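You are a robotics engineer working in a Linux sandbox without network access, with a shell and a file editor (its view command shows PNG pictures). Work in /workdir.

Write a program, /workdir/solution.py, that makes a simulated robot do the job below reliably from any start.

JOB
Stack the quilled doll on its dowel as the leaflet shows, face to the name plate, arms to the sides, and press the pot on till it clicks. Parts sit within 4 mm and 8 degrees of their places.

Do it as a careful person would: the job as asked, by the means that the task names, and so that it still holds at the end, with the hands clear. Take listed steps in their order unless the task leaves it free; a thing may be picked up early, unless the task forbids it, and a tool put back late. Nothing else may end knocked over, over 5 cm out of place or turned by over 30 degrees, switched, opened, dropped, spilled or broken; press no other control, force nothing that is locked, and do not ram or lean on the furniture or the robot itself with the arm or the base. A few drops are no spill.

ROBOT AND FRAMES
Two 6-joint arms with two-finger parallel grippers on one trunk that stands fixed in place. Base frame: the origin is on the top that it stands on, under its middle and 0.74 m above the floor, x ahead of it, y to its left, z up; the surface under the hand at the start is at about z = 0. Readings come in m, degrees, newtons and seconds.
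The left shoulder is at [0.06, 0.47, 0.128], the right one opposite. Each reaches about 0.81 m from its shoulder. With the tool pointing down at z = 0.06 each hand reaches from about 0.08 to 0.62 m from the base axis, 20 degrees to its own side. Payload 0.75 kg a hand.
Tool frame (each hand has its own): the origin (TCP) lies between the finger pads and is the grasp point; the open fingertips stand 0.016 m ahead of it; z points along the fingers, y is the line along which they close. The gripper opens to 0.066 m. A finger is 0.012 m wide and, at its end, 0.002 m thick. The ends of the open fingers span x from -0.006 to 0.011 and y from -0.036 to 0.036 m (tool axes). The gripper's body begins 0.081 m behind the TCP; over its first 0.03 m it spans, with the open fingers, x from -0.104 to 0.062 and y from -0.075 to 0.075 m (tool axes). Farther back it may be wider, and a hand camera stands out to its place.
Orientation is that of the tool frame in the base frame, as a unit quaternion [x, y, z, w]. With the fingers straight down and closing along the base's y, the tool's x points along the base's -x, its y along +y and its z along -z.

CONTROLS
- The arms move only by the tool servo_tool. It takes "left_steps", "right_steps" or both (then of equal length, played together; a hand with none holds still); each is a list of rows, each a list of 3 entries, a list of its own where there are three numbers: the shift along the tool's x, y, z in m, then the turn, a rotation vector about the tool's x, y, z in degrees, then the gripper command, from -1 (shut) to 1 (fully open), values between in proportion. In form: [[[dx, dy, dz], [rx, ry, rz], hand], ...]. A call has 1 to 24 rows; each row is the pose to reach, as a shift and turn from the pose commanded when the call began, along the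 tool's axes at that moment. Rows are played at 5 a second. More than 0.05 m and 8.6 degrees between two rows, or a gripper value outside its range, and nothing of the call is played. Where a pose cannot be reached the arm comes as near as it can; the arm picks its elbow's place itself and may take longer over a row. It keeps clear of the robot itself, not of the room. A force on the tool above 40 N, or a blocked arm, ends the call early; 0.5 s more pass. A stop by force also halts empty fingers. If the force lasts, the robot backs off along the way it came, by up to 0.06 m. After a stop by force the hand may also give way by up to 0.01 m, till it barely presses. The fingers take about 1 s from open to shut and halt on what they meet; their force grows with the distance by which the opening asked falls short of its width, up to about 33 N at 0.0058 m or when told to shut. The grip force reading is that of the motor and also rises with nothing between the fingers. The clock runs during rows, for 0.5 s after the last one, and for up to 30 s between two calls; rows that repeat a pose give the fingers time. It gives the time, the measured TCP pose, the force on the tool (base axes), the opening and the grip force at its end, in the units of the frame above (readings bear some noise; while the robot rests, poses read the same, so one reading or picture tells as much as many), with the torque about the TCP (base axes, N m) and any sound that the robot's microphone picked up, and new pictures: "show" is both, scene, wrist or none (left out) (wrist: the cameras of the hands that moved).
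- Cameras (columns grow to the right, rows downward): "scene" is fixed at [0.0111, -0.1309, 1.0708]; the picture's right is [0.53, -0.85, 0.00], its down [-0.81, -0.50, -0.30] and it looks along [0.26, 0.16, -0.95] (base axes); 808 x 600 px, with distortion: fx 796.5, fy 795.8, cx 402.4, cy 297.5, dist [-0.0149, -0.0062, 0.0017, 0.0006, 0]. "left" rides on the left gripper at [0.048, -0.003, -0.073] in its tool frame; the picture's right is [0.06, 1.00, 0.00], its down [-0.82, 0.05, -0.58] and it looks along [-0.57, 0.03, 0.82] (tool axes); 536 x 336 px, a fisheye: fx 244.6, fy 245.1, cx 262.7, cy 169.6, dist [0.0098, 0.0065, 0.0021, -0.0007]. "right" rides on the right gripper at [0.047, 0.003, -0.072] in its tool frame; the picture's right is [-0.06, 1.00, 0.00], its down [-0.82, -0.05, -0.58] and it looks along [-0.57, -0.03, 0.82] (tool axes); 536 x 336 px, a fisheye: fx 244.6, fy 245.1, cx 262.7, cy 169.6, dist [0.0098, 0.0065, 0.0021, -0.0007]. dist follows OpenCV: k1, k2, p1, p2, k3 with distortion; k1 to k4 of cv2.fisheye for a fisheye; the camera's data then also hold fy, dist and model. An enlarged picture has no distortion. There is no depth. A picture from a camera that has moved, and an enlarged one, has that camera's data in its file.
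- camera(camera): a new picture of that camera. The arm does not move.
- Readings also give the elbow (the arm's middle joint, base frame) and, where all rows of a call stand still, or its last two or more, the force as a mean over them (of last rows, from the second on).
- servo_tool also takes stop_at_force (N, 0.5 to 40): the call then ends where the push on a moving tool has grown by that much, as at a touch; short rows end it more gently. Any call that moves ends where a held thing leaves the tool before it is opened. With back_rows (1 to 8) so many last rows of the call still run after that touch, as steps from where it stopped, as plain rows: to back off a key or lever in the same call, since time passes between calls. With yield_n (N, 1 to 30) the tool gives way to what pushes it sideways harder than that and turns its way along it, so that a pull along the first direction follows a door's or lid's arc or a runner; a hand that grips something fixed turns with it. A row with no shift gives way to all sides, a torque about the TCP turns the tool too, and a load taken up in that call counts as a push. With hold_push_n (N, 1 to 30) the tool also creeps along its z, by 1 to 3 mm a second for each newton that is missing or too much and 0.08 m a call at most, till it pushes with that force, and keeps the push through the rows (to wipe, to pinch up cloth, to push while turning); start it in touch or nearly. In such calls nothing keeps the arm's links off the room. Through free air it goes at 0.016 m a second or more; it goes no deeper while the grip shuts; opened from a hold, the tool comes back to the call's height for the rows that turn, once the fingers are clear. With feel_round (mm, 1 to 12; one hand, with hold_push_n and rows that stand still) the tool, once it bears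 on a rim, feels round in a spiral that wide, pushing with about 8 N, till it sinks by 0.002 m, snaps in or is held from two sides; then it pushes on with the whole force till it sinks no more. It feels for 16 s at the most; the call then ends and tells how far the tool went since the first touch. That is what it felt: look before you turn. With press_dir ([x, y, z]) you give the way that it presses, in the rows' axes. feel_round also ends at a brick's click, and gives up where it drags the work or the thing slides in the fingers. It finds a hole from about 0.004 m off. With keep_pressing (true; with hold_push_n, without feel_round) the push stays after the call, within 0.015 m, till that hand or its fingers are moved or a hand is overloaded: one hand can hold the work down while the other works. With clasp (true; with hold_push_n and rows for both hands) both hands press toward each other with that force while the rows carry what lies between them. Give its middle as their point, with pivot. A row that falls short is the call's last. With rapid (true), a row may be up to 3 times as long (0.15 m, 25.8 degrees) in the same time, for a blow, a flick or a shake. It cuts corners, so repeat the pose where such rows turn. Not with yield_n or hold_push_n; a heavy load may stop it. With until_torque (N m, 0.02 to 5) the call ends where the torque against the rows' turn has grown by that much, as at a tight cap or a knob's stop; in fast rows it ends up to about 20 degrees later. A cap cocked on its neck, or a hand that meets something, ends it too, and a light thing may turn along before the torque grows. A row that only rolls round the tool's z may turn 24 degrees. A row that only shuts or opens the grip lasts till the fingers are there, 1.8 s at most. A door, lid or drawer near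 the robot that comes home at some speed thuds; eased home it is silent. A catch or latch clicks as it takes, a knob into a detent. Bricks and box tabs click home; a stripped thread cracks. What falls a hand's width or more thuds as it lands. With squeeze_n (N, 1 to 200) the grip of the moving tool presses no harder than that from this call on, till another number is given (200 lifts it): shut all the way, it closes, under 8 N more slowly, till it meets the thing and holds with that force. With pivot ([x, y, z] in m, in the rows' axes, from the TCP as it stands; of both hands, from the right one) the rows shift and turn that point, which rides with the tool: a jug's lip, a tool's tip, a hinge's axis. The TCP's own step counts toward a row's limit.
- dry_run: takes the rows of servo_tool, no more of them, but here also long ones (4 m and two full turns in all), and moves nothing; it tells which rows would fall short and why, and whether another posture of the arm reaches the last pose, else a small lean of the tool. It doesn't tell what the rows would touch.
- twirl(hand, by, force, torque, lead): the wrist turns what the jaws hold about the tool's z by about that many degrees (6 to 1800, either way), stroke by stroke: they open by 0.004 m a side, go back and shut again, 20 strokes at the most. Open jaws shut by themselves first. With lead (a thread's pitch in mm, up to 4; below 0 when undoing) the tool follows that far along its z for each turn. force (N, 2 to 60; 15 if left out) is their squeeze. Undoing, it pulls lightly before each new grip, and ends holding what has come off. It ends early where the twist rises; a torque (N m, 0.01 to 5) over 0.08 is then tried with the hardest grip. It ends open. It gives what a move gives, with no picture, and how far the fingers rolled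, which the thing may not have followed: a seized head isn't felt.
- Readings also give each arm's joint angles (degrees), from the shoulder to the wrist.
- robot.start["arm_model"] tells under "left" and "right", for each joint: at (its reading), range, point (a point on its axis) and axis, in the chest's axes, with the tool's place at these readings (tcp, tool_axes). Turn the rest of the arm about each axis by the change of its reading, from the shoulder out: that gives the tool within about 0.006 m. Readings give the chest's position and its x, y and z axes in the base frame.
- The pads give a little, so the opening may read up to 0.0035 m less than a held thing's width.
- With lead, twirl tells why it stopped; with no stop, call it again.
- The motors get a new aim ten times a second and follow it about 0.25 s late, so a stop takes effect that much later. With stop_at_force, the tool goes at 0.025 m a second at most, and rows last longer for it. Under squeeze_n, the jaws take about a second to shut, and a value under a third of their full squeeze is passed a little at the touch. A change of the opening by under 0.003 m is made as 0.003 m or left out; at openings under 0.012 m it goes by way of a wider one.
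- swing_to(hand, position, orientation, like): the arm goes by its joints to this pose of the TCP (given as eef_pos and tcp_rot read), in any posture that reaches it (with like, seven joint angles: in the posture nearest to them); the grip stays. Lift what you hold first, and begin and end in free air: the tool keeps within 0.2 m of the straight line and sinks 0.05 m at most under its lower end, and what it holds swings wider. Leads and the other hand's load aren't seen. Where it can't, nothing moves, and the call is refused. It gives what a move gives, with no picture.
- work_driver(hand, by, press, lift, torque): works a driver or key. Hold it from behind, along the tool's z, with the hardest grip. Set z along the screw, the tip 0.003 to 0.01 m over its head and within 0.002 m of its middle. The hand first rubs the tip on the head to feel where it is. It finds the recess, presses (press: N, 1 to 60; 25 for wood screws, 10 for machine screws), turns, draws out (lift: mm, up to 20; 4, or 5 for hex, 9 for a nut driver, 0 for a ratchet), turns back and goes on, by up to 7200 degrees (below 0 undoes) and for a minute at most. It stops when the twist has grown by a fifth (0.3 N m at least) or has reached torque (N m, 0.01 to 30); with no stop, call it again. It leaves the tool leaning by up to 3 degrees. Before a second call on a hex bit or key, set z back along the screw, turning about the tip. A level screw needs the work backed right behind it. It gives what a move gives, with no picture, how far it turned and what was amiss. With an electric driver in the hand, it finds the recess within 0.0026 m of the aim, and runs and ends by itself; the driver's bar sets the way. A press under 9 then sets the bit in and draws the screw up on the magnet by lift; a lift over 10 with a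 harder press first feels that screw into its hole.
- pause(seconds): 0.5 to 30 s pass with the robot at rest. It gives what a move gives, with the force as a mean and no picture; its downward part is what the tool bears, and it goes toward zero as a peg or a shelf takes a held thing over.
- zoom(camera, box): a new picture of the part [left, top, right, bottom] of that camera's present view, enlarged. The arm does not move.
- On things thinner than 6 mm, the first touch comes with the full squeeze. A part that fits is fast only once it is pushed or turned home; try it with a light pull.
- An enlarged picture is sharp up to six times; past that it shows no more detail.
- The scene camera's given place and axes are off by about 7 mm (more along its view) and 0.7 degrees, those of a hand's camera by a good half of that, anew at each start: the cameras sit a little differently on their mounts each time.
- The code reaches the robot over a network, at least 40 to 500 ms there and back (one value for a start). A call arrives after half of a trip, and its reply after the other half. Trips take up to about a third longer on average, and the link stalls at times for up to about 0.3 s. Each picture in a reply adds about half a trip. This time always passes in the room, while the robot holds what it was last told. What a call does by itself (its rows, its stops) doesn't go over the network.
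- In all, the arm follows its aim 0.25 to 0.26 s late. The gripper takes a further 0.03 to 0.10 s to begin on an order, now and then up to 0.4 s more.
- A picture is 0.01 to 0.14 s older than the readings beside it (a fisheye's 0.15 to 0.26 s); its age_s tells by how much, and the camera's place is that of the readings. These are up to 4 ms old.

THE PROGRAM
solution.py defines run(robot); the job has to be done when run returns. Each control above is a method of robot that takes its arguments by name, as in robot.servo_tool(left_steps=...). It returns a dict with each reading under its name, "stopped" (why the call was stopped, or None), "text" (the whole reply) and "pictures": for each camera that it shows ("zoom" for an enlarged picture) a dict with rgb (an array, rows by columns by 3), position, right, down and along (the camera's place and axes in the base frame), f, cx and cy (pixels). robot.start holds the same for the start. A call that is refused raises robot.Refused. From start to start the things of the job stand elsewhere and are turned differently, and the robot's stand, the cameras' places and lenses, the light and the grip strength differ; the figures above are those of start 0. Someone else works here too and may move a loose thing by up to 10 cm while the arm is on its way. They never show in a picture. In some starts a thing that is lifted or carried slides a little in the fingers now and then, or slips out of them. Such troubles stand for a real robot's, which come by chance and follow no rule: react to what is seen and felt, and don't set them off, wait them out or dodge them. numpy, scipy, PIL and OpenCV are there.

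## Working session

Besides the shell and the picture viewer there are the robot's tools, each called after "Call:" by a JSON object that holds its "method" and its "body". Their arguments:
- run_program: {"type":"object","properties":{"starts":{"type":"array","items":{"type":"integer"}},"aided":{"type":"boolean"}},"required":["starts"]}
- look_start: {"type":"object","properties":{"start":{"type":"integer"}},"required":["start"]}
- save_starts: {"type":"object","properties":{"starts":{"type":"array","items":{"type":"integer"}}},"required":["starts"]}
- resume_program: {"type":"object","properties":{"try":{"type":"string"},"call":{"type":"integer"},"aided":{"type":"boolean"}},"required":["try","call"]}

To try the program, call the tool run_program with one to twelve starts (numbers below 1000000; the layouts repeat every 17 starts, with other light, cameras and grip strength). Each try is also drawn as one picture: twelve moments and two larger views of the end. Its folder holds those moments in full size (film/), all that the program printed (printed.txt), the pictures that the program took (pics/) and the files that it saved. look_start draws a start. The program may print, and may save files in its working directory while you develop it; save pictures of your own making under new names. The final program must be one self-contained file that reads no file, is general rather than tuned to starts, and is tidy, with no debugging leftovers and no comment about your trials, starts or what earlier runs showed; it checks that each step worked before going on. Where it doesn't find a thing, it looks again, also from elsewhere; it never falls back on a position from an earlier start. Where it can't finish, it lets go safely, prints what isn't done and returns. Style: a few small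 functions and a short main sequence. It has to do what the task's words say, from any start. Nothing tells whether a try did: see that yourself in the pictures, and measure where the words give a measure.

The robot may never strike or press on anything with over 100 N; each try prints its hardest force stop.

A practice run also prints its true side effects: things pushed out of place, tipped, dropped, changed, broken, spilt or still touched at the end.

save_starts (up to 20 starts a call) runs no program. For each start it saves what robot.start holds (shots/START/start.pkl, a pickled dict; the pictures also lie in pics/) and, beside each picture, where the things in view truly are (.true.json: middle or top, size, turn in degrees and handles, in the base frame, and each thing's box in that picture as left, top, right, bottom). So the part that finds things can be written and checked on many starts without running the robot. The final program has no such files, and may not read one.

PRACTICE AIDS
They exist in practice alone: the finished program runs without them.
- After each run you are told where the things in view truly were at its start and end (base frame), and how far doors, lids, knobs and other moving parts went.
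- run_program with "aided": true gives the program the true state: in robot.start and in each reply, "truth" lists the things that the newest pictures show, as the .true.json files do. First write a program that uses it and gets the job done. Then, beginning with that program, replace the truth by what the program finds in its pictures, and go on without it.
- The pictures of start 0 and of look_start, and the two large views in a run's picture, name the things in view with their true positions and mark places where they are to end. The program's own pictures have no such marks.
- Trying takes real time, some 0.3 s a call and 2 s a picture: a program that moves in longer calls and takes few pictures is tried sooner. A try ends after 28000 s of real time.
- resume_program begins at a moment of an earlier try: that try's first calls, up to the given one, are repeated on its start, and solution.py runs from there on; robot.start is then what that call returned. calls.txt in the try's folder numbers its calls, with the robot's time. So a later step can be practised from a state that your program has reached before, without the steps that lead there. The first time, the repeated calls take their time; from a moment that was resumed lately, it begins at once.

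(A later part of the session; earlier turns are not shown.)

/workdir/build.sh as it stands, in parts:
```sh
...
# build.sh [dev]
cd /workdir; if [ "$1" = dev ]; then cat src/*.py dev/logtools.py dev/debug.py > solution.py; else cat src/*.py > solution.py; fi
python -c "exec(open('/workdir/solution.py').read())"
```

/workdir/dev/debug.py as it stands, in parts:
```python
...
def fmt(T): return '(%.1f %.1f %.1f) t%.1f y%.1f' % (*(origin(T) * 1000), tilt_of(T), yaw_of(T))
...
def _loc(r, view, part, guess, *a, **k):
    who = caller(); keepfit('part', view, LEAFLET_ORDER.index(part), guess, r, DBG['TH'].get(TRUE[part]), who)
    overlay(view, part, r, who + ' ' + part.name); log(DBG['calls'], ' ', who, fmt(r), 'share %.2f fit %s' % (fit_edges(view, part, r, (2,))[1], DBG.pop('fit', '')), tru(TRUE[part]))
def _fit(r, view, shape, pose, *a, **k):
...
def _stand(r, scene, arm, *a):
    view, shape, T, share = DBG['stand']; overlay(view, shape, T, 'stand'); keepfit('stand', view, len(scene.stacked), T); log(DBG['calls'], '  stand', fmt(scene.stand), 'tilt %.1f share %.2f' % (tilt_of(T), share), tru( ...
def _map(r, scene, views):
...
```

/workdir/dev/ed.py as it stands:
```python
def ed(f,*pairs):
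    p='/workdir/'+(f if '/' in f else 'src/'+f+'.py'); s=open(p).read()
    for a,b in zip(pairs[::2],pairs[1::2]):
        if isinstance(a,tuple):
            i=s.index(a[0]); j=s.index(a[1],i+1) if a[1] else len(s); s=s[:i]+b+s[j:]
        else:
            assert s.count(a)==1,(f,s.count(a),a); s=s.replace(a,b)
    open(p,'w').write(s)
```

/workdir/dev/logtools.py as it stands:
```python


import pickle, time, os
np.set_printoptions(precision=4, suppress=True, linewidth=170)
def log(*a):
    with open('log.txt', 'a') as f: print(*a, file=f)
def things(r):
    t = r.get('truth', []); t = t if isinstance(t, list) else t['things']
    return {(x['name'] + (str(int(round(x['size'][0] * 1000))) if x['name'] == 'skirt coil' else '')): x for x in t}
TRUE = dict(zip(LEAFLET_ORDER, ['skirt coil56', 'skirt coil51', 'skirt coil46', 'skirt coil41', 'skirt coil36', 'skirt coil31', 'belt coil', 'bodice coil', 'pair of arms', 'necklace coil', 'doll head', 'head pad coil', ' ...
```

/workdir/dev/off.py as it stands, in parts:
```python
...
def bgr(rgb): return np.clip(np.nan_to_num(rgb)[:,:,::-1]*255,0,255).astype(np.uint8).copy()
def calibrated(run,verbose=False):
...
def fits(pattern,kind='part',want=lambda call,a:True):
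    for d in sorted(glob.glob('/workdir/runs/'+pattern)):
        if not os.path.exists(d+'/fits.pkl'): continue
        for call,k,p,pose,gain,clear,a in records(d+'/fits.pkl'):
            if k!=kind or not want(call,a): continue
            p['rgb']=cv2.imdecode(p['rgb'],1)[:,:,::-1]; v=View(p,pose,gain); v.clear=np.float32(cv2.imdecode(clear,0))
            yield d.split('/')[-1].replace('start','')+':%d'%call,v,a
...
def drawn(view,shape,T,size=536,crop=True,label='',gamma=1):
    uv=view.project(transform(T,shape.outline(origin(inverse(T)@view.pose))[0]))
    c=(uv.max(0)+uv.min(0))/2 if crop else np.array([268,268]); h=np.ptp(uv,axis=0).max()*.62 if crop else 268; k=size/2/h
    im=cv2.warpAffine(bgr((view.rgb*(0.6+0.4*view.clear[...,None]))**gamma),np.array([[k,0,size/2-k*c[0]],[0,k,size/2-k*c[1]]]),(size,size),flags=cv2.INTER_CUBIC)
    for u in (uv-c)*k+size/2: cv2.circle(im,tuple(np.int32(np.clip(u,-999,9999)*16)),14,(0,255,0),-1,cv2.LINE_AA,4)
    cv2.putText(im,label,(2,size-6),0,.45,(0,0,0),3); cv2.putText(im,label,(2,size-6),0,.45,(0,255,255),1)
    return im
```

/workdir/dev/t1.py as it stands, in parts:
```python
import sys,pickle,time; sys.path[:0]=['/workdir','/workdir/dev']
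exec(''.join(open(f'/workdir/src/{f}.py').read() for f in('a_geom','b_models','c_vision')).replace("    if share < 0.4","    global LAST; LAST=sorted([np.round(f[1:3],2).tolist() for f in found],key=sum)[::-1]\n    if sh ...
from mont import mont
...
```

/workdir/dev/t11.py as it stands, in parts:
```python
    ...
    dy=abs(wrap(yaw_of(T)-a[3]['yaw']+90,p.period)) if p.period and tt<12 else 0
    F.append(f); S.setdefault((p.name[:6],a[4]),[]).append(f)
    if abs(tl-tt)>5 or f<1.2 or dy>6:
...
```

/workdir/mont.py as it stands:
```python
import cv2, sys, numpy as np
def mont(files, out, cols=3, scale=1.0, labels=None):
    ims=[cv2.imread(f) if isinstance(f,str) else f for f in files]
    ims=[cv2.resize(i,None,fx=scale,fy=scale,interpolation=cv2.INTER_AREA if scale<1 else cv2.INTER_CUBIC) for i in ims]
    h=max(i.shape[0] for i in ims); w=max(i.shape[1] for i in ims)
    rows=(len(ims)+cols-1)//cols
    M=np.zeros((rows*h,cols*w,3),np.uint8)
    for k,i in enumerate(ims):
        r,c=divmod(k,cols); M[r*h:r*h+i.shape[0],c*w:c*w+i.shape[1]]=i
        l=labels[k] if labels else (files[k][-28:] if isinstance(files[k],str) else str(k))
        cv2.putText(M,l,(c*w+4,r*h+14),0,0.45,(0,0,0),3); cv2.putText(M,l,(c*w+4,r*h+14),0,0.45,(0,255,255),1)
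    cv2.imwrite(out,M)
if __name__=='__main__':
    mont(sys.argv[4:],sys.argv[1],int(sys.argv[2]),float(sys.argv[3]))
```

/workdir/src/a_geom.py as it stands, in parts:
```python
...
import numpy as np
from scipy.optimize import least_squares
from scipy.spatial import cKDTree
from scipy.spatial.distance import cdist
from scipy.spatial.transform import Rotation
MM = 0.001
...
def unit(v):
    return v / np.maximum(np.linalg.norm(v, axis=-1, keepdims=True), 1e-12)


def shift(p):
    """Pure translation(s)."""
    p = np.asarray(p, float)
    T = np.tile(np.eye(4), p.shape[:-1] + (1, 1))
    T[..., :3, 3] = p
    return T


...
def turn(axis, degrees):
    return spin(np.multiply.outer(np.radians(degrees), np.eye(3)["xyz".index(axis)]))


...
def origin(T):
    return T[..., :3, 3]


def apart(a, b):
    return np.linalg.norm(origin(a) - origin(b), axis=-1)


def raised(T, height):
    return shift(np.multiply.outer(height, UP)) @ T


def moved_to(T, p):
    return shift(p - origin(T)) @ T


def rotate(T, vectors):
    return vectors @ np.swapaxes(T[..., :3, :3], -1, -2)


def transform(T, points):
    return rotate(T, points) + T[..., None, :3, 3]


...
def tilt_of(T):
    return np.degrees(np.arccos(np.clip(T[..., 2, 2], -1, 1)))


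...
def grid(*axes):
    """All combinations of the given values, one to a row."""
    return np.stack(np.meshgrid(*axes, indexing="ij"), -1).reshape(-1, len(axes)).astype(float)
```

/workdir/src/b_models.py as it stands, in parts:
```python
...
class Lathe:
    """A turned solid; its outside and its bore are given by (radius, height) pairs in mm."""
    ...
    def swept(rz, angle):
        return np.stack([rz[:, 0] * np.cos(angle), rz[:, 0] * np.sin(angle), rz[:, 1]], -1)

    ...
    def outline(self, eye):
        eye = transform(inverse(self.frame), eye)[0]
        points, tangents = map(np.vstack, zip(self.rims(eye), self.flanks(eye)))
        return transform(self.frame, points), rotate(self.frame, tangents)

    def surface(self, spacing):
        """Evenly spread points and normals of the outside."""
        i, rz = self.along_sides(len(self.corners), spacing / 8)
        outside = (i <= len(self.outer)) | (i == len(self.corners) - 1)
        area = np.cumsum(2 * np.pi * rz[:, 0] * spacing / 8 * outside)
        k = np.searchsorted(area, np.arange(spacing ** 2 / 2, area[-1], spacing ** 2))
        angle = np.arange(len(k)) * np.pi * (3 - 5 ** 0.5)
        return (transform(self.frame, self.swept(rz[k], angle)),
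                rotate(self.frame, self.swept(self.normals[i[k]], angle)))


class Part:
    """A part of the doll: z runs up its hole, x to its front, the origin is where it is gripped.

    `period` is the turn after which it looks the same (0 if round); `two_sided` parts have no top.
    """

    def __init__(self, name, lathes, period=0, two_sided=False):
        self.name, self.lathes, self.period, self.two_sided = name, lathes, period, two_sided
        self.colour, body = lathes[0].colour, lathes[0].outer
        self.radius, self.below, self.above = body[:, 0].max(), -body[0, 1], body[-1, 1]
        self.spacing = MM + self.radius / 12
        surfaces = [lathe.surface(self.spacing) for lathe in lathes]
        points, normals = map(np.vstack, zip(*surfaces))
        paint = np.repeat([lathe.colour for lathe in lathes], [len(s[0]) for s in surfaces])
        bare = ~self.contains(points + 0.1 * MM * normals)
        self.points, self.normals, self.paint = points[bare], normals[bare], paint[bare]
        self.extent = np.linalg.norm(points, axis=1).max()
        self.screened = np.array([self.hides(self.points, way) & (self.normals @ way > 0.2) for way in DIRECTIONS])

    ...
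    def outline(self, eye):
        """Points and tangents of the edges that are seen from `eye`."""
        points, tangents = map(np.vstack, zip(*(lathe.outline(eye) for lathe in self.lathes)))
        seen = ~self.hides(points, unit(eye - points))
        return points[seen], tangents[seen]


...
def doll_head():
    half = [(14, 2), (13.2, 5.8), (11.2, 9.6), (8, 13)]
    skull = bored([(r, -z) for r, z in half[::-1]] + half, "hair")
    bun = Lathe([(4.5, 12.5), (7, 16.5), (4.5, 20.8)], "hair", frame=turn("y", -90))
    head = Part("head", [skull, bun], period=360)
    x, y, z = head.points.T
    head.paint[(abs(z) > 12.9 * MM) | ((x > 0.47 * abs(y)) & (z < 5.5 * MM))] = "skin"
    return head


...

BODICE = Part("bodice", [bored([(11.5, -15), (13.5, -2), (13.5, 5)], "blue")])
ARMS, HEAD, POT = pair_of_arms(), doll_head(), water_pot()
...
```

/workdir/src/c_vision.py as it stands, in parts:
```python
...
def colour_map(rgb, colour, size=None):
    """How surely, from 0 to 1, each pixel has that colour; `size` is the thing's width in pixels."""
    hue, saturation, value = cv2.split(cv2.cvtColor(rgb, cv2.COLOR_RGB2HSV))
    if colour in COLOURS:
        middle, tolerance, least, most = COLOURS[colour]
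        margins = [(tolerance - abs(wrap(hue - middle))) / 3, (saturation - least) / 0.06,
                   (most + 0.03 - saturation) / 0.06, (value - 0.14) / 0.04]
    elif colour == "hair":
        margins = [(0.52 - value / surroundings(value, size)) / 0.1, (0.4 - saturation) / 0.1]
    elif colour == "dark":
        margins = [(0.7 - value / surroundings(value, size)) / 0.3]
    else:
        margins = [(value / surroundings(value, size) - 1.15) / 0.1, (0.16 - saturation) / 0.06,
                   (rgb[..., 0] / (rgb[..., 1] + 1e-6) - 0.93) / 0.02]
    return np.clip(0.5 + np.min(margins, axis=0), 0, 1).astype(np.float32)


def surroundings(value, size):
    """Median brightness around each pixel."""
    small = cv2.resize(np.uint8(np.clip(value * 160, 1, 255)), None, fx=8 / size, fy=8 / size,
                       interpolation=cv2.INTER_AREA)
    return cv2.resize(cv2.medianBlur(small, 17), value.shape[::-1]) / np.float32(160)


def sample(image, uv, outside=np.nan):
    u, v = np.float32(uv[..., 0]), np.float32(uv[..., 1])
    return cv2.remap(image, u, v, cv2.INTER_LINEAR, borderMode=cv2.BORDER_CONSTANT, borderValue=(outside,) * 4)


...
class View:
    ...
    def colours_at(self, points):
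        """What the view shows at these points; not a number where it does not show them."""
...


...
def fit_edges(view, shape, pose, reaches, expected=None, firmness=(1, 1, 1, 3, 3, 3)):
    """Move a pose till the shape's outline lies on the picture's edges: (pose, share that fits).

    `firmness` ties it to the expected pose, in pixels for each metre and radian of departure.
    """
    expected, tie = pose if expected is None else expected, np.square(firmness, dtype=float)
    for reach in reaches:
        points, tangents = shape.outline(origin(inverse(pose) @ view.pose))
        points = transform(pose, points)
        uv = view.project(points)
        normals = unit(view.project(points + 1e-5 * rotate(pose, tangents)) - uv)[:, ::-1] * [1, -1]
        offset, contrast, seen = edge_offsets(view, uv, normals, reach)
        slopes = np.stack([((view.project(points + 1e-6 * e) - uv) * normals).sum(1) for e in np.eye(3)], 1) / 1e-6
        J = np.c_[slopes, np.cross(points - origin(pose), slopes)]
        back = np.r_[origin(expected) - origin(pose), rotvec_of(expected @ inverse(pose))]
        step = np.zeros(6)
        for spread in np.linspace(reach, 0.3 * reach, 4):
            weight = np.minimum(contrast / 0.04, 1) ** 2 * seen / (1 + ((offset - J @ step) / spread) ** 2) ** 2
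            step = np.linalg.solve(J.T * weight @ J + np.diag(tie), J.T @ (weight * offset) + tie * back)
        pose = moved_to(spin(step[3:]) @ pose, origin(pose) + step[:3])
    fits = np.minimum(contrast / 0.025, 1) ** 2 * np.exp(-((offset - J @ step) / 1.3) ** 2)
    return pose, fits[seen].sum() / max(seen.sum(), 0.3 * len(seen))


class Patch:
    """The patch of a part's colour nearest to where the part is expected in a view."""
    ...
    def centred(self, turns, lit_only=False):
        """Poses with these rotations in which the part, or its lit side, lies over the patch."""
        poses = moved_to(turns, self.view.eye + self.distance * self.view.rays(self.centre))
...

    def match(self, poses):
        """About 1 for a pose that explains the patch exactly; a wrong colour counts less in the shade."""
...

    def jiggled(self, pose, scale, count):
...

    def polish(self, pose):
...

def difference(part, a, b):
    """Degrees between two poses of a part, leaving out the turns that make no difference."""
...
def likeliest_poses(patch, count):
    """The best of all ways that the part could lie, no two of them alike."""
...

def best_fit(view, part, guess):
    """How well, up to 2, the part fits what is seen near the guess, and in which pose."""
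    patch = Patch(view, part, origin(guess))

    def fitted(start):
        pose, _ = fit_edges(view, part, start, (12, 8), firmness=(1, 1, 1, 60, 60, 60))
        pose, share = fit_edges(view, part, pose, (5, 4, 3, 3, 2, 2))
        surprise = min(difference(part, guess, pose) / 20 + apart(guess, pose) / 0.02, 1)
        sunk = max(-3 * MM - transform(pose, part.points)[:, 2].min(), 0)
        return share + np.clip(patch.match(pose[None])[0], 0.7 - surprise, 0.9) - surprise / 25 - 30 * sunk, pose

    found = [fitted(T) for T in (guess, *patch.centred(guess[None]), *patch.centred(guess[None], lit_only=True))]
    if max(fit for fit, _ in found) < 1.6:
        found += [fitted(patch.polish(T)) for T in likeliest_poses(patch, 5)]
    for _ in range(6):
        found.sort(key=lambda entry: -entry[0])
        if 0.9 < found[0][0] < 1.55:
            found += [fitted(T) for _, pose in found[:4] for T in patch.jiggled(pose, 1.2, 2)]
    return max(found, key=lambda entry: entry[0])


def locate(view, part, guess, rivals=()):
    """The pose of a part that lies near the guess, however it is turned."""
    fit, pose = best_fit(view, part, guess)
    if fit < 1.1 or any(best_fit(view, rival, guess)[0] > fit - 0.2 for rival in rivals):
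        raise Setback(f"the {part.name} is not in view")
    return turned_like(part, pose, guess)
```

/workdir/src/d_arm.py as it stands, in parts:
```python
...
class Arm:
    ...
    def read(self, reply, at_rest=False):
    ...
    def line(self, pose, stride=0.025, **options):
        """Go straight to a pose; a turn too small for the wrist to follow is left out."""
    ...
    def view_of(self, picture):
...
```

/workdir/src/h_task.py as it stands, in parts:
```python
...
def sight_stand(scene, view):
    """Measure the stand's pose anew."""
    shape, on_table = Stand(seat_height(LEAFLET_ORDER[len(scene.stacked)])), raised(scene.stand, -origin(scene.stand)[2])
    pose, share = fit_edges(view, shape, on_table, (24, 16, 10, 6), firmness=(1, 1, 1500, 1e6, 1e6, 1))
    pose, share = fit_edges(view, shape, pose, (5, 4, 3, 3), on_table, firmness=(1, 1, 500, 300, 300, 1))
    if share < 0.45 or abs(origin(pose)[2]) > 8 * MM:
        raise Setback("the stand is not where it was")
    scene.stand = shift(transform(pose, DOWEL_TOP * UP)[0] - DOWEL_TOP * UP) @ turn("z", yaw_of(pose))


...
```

View /workdir/v/a.png

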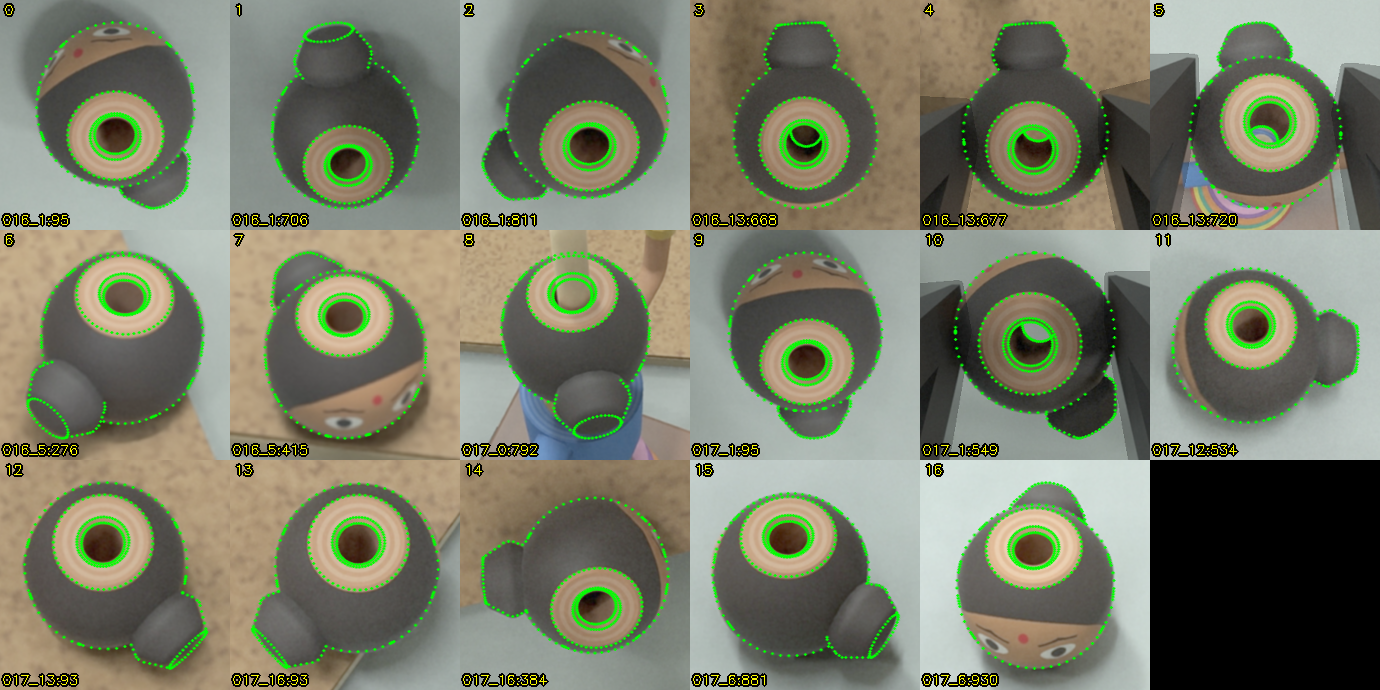

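```bash
cd /workdir && cat > /tmp/p.py <<'EOF'
exec(open('/workdir/dev/ed.py').read())
ed('b_models',
'''    `period` is the turn after which it looks the same (0 if round); `two_sided` parts have no top.
''','''    `period` is the turn after which it looks the same (0 if round); `two_sided` parts have no top;
    `markings` are lines painted on the first lathe, each as angles in degrees and heights in mm.
''',
'period=0, two_sided=False):','period=0, two_sided=False, markings=()):',
'''        self.spacing = MM''','''        self.markings = [lathes[0].line(np.radians(angles), heights * MM) for angles, heights in markings]
        self.spacing = MM''',
'''zip(*(lathe.outline(eye) for lathe in self.lathes)))''','''zip(*(lathe.outline(eye) for lathe in self.lathes), *self.markings))''',
'''    def surface(self, spacing):''','''    def line(self, angles, heights):
        """Points and tangents of a line on the outside."""
        points = self.swept(np.c_[np.interp(heights, self.outer[:, 1], self.outer[:, 0]), heights], angles)
        return points, unit(np.gradient(points, axis=0))

    def surface(self, spacing):''',
('    bun = Lathe(','BODICE = Part('),'''    bun = Lathe([(6.1, 12.5), (7.2, 15.6), (4.4, 20.4)], "hair", frame=raised(turn("y", -90), -0.6 * MM))
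    around = np.linspace(0, 2 * np.pi, 14, endpoint=False)
    eyes = [(side + 13 * np.cos(around), 0.7 + 2.1 * np.sin(around)) for side in (-25, 25)]
    brow = np.array([(0, 8.55), (10, 8.4), (20, 8), (30, 7.2), (42, 5.8), (60, 2), (72, -2), (84, -5.8), (97, -9.6)])
    angles = np.linspace(-96, 96, 65)
    head = Part("head", [skull, bun], period=360, markings=[*eyes, (angles, np.interp(abs(angles), *brow.T))])
    x, _, z = head.points.T / MM
    head.paint[(abs(z) > 12.9) | (x > 5.6 + 0.72 * z)] = "skin"
    return head


def water_pot():
    outside = [(9, -12.5), (13.5, -8.5), (15.5, -3.8), (15.5, 4.3), (12.3, 9.5), (7.3, 12.5), (7.3, 14.5), (10.5, 18.5)]
    inside = [(4, -12.5), (3.2, -11.7), (3.2, 0), (0, 0), (0, 8.8), (6, 8.8), (6, 15.3), (9, 18.5)]
    pot = Part("pot", [Lathe(outside, "clay", inside)], markings=[(np.arange(0, 360, 4), np.full(90, -3.6))])
    pot.paint[abs(pot.points[:, 2] + 1.6 * MM) < 2 * MM] = "pale"
    return pot


''')
ed('c_vision','''edges: (pose, share that fits).
''','''edges: (pose, how well each point fits).
''','''    return pose, fits[seen].sum() / max(seen.sum(), 0.3 * len(seen))''','''    return pose, np.pad(fits[seen], (0, max(len(seen) // 3 + 1 - seen.sum(), 0)))''',
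'pose, share = fit_edges(view, part, pose, (5,','pose, fits = fit_edges(view, part, pose, (5,','return share + np.clip','return fits.mean() + np.clip',
'''def best_fit(''','''def facing(view, pose):
    """The head's ball fits however it is turned: find the turn that its face and bun bear out."""
    tries = [fit_edges(view, HEAD, pose @ turn("x", flip) @ turn("z", yaw), (8, 3)) for flip, yaw in grid([0, 180], range(0, 360, 8))]
    return max(tries, key=lambda entry: (entry[1] - 0.3).sum())[0]


def best_fit(''',
'''    return max(found, key=lambda entry: entry[0])
''','''    fit, pose = max(found, key=lambda entry: entry[0])
    return fitted(facing(view, pose)) if part is HEAD and fit > 0.9 else (fit, pose)
''')
ed('h_task','pose, share = fit_edges(view, shape, on_table','pose, _ = fit_edges(view, shape, on_table','pose, share = fit_edges(view, shape, pose','pose, fits = fit_edges(view, shape, pose','if share < 0.45','if fits.mean() < 0.45')
ed('dev/debug.py',"(fit_edges(view, part, r, (2,))[1],","(fit_edges(view, part, r, (2,))[1].mean(),","(tilt_of(T), share)","(tilt_of(T), share.mean())")
ed('dev/t11.py',"F.append(f);","F.append(f); Y.append(dy);","F=[];","F=[]; Y=[];","if ims:","print('dy',np.percentile(Y,[50,75,90,97]).round(1))\nif ims:")
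EOF
python /tmp/p.py; cat > dev/t14.py <<'EOF'
exec(open('/workdir/dev/off.py').read())
arms,views,TH=calibrated('007_start14'); L=pickle.load(open('runs/007_start14/log.pkl','rb')); ims=[]
for t,r in L:
    if 'head' in t and isinstance(r,dict) and 'zoom' in r.get('pictures',{}):
        v=arms[1].view_of(r['pictures']['zoom']); f,T=best_fit(v,HEAD,shift(TH['doll head']['centre'])); print(t,round(f,2),fmt(T)); ims.append(drawn(v,HEAD,T,330,gamma=.6))
mont(ims,'/workdir/v/b.png',4,1)
EOF
python dev/t14.py & python dev/t11.py '017*' 10; wait
```

```text
doll head 1.36 (206.1 -344.2 15.5) t138.3 y17.5
doll head 0.29 (206.4 -344.1 17.4) t39.0 y-162.6
doll head 0.65 (207.9 -344.4 13.0) t141.9 y14.5
doll head 1.06 (206.0 -342.0 18.2) t40.9 y-162.3
017_0:95 examine hair fit 1.22 (355.6 -414.8 16.0) t178.0 y-127.0 [0.352, -0.418, 0.013] 0 dy 180
017_0:564 approach hair fit 1.21 (354.0 -417.8 10.8) t21.3 y49.5 [0.352, -0.418, 0.013] 0 dy 3
017_0:575 measure_hold hair fit 1.32 (358.1 -414.0 51.0) t1.2 y101.8 [0.353, -0.419, 0.051] 1 dy 50
017_0:578 measure_hold hair fit 1.33 (358.0 -412.5 89.6) t1.2 y96.5 [0.353, -0.417, 0.089] 1 dy 44
017_0:599 approach hair fit 1.06 (361.5 -59.9 15.5) t91.9 y115.3 [0.36, -0.06, 0.017] 90 dy 0
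017_0:761 measure_hold hair fit 0.70 (247.7 -72.7 210.8) t3.8 y153.1 [0.251, -0.079, 0.185] 1 dy 14
017_0:792 examine hair fit 1.27 (366.5 -65.3 148.5) t178.7 y-70.9 [0.367, -0.069, 0.145] 0 dy 180
017_6:774 measure_hold hair fit 1.18 (368.6 -147.3 51.9) t179.2 y148.5 [0.369, -0.144, 0.052] 0 dy 179
017_6:779 measure_hold hair fit 0.33 (175.3 -21.7 220.1) t178.5 y73.4 [0.18, -0.019, 0.218] 1 dy 99
017_6:894 measure_hold hair fit 1.17 (372.7 -182.5 51.7) t2.6 y150.4 [0.38, -0.181, 0.052] 1 dy 0
017_6:898 measure_hold hair fit 1.31 (176.8 -90.1 212.9) t0.3 y-170.0 [0.182, -0.088, 0.211] 1 dy 17
017_6:948 measure_hold hair fit 1.34 (154.8 -71.8 209.1) t0.2 y-169.7 [0.16, -0.07, 0.208] 1 dy 17
017_6:952 measure_hold hair fit 1.53 (170.0 -48.1 208.7) t0.2 y-179.4 [0.175, -0.046, 0.207] 1 dy 8
017_6:959 measure_hold hair fit 1.51 (170.3 -48.7 182.8) t0.4 y-178.3 [0.175, -0.046, 0.181] 1 dy 9
90 [0.33 1.2  1.45 1.55 1.61] 2.0s each
head appr 1.06 1.57 | head exam 1.22 1.47 | head is_s 1.41 1.54 | head meas 0.33 1.58
dy [  0.5   1.    9.3 125.3]
```

View /workdir/v/b.png

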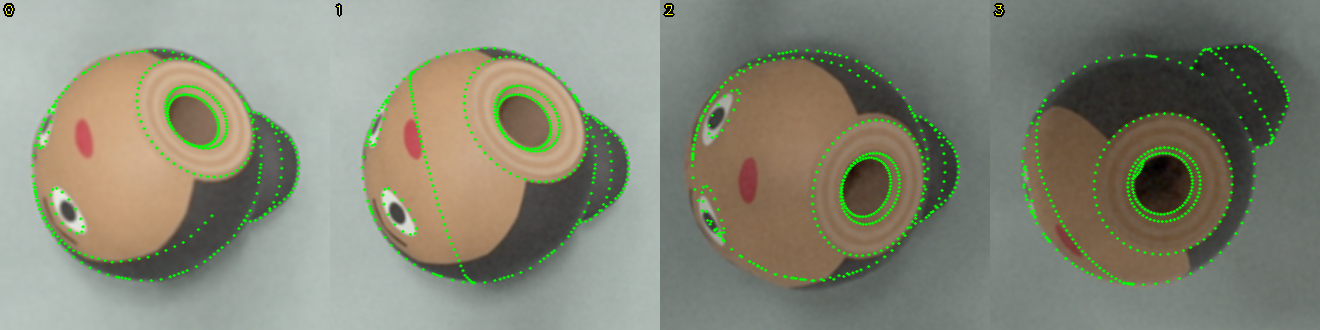

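```bash
cd /workdir && cat > dev/t15.py <<'EOF'
exec(open('/workdir/dev/off.py').read())
arms,views,TH=calibrated('007_start14'); L=pickle.load(open('runs/007_start14/log.pkl','rb')); D=[]; SK=Part('skull',HEAD.lathes); T0=None
for t,r in L:
    if 'head' in t and isinstance(r,dict) and 'zoom' in r.get('pictures',{}):
        v=arms[1].view_of(r['pictures']['zoom']); f,T=best_fit(v,HEAD,shift(TH['doll head']['centre']))
        if T0 is None: T0=T
        T,sh=max((fit_edges(v,SK,raised(moved_to(T0,origin(T)),dz),(12,8,5,4,3,3,2)) for dz in(-.004,0,.004)),key=lambda r:r[1].mean()); print(fmt(T),sh.mean()); D.append((t,v,T))
az=np.radians(np.arange(-180,180,.3)); z=np.arange(13,-13,-.07)*MM; L=HEAD.lathes[0]
r=np.interp(z,L.outer[:,1],L.outer[:,0]); P=np.stack([r[:,None]*np.cos(az),r[:,None]*np.sin(az),z[:,None]+0*az],-1)
acc=0;W=1e-9
for n,v,T in D:
    Q=transform(T,P); w=np.clip((rotate(T,unit(P))*unit(v.eye-Q)).sum(-1),0,1)**4; c=v.colours_at(Q); w=w*np.isfinite(c[...,0]); acc=acc+np.nan_to_num(c)*w[...,None]; W=W+w
im=bgr((acc/W[...,None])**.7)
sk=(im[...,2].astype(int)-im[...,0])>25
for k in (2,0,-2,-4,-5.8,-8,-9.6,-11,-12.5): row=np.nonzero(sk[int((13-k)/.07),250:950])[0]+250; print(k,(row[[0,-1]]*.3-180) if len(row) else '')
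for a in range(-180,180,20): cv2.putText(im,str(a),(int((a+180)/.3),20),0,.4,(0,255,255)); cv2.line(im,(int((a+180)/.3),0),(int((a+180)/.3),30),(0,255,255))
for k in range(-12,13,2): cv2.putText(im,'_%d'%k,(0,int((13-k)/.07)),0,.4,(0,255,255))
cv2.imwrite('v/b.png',im)
EOF
python dev/t15.py
```

```text
(206.1 -344.1 15.9) t138.6 y17.2 0.6826919141201538
(206.3 -344.1 16.3) t139.0 y16.8 0.6734389415890922
(207.0 -343.0 16.9) t139.1 y17.8 0.6505970933643989
(205.6 -342.9 17.5) t138.5 y18.8 0.6798405237719846
2 [-61.2  57.3]
0 [-66.6  63.6]
-2 [-71.1  68.4]
-4 [-75.3  73.8]
-5.8 [-76.2  74.7]
-8 [-78.3  76.5]
-9.6 [-78.3  76.8]
-11 [-77.7  76.2]
-12.5 [-76.8  75. ]
```

View /workdir/v/b.png

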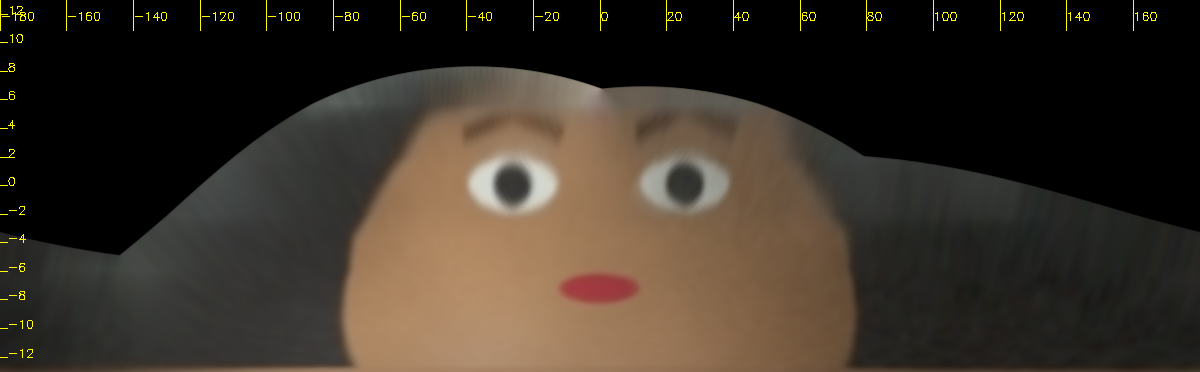

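View /workdir/v/a.png

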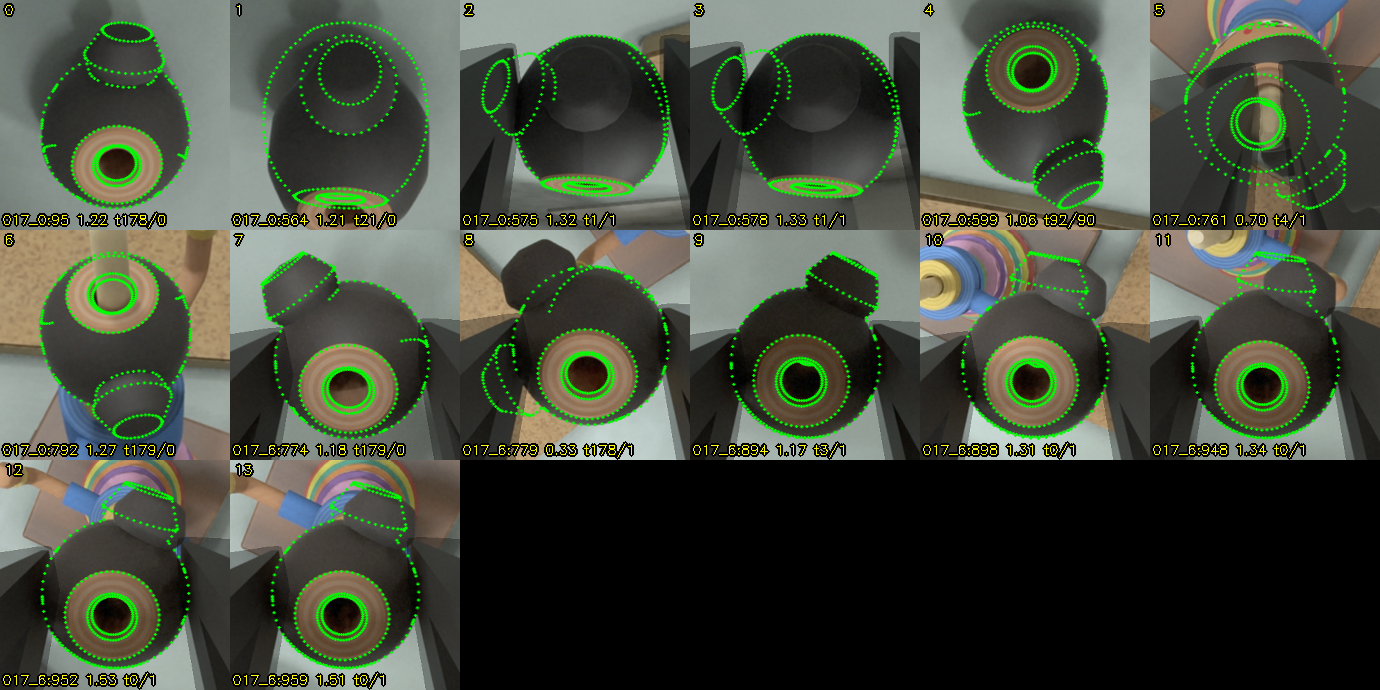

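```bash
cd /workdir && cat > /tmp/p.py <<'EOF'
exec(open('/workdir/dev/ed.py').read())
ed('b_models',('    eyes = [(side','    return head'),'''    features = [(side + 12.5 * np.cos(around), z + high * np.sin(around))
                for side, z, high in ((-25.5, 0.5, 2.1), (25.5, 0.5, 2.1), (0, -7.2, 1))]
    sides, heights = np.array([(75, -13), (77.5, -9), (74, -4), (60, 2), (42, 5.8), (30, 7.2), (15, 8.25), (0, 8.55)]).T
    z = 8.55 - 21 * np.linspace(-1, 1, 61) ** 2
    hairline = np.interp(z, heights, sides) * np.sign(np.arange(-30, 31)), z
    head = Part("head", [skull, bun], period=360, markings=[hairline, *features])
    x, y, z = head.points.T / MM
    head.paint[(abs(z) > 12.9) | (abs(np.degrees(np.arctan2(y, x))) < np.interp(z, heights, sides))] = "skin"
''')
ed('a_geom','from scipy.optimize','from scipy.ndimage import percentile_filter\nfrom scipy.optimize','from scipy.spatial import cKDTree\n','')
ed('c_vision','(0.52 - value / surroundings(value, size)) / 0.1','(0.52 - value / surroundings(value, size, 75)) / 0.1',
('def surroundings','\n\ndef sample'),'''def surroundings(value, size, percentile=50):
    """Brightness around each pixel."""
    small = cv2.resize(value, None, fx=6 / size, fy=6 / size, interpolation=cv2.INTER_AREA)
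    return cv2.resize(percentile_filter(small, percentile, 13), value.shape[::-1]) + 0.001
''',
('def facing(','\n\ndef locate'),'''def facing(patch, pose, guess):
    """The head's ball fits however it is turned: find the turn that its face and bun bear out."""
    starts = pose @ turn("x", [[0], [180]]) @ turn("z", range(0, 360, 8))
    poses, fits = zip(*(fit_edges(patch.view, HEAD, start, (6, 3)) for start in np.vstack(starts)))
    poses, evidence = np.array(poses), np.array([(fit - 0.3).sum() for fit in fits])
    return poses[np.argmax(evidence + 100 * patch.match(poses) - np.minimum(difference(HEAD, guess, poses) / 10, 4))]


def best_fit(view, part, guess):
    """How well, up to 2, the part fits what is seen near the guess, and in which pose."""
    patch = Patch(view, part, origin(guess))

    def fitted(start, first_reaches=(12, 8)):
        pose, _ = fit_edges(view, part, start, first_reaches, firmness=(1, 1, 1, 60, 60, 60))
        pose, fits = fit_edges(view, part, pose, (5, 4, 3, 3, 2, 2))
        surprise = min(difference(part, guess, pose) / 20 + apart(guess, pose) / 0.02, 1)
        sunk = max(-3 * MM - transform(pose, part.points)[:, 2].min(), 0)
        return fits.mean() + np.clip(patch.match(pose[None])[0], 0.7 - surprise, 0.9) - surprise / 25 - 30 * sunk, pose

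    found = [fitted(T) for T in (guess, *patch.centred(guess[None]), *patch.centred(guess[None], lit_only=True))]
    if max(fit for fit, _ in found) < 1.6:
        found += [fitted(patch.polish(T)) for T in likeliest_poses(patch, 5)]
    for _ in range(6):
        found.sort(key=lambda entry: -entry[0])
        if 0.9 < found[0][0] < 1.55:
            found += [fitted(T) for _, pose in found[:4] for T in patch.jiggled(pose, 1.2, 2)]
    fit, pose = max(found, key=lambda entry: entry[0])
    return fitted(facing(patch, pose, guess), ()) if part is HEAD and fit > 0.9 else (fit, pose)
''')
EOF
python /tmp/p.py; python dev/t14.py & python dev/t11.py '017*' 10; wait
```

```text
Traceback (most recent call last):
  File "/workdir/dev/t14.py", line 5, in <module>
    v=arms[1].view_of(r['pictures']['zoom']); f,T=best_fit(v,HEAD,shift(TH['doll head']['centre'])); print(t,round(f,2),fmt(T)); ims.append(drawn(v,HEAD,T,330,gamma=.6))
                                                  ~~~~~~~~^^^^^^^^^^^^^^^^^^^^^^^^^^^^^^^^^^^^^^^^^
  File "all", line 531, in best_fit
  File "all", line 517, in fitted
  File "all", line 423, in fit_edges
UnboundLocalError: cannot access local variable 'contrast' where it is not associated with a value
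Traceback (most recent call last):
  File "/workdir/dev/t11.py", line 6, in <module>
    p=LEAFLET_ORDER[a[0]]; f,T=best_fit(v,p,a[1]); tl=abs(wrap(tilt_of(T),180)) if p.two_sided else tilt_of(T); tt=abs(wrap(a[3]['tilt'],180)) if p.two_sided else a[3]['tilt']
                               ~~~~~~~~^^^^^^^^^^
  File "all", line 531, in best_fit
  File "all", line 517, in fitted
  File "all", line 423, in fit_edges
UnboundLocalError: cannot access local variable 'contrast' where it is not associated with a value
```

```bash
cd /workdir && sed -i 's/fitted(facing(patch, pose, guess), ())/fitted(facing(patch, pose, guess), [3])/' src/c_vision.py; python dev/t14.py & python dev/t11.py '017*' 10; wait
```

```text
doll head 1.56 (206.1 -344.2 15.7) t138.5 y17.6
doll head 1.54 (206.3 -344.1 16.2) t139.0 y17.1
doll head 1.51 (207.0 -343.0 16.9) t139.1 y18.0
doll head 1.51 (205.6 -342.9 17.5) t138.8 y18.8
017_0:561 approach hair fit 1.16 (352.8 -419.3 12.4) t29.9 y47.8 [0.352, -0.418, 0.013] 0 dy 5
017_0:564 approach hair fit 1.21 (351.1 -423.6 14.4) t156.2 y-133.2 [0.352, -0.418, 0.013] 0 dy 174
017_0:575 measure_hold hair fit 1.39 (358.1 -414.0 51.0) t178.9 y-120.9 [0.353, -0.419, 0.051] 1 dy 173
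017_0:578 measure_hold hair fit 1.50 (358.0 -412.6 89.6) t179.0 y-142.1 [0.353, -0.417, 0.089] 1 dy 166
017_0:595 examine hair fit 1.14 (368.3 -55.5 4.0) t90.0 y-65.1 [0.36, -0.06, 0.017] 90 dy 0
017_0:599 approach hair fit 1.05 (361.3 -59.1 15.0) t89.3 y-65.2 [0.36, -0.06, 0.017] 90 dy 0
017_0:602 approach hair fit 1.09 (361.6 -59.5 15.4) t89.6 y-65.3 [0.36, -0.06, 0.017] 90 dy 0
017_0:761 measure_hold hair fit 0.64 (247.8 -72.7 210.6) t4.5 y152.8 [0.251, -0.079, 0.185] 1 dy 14
017_0:792 examine hair fit 1.36 (366.5 -65.3 148.6) t178.7 y-70.9 [0.367, -0.069, 0.145] 0 dy 180
90 [0.64 1.18 1.47 1.55 1.6 ] 2.0s each
head appr 1.05 1.56 | head exam 1.14 1.41 | head is_s 1.25 1.52 | head meas 0.64 1.59
dy [  0.5   1.    1.9 168.2]
```

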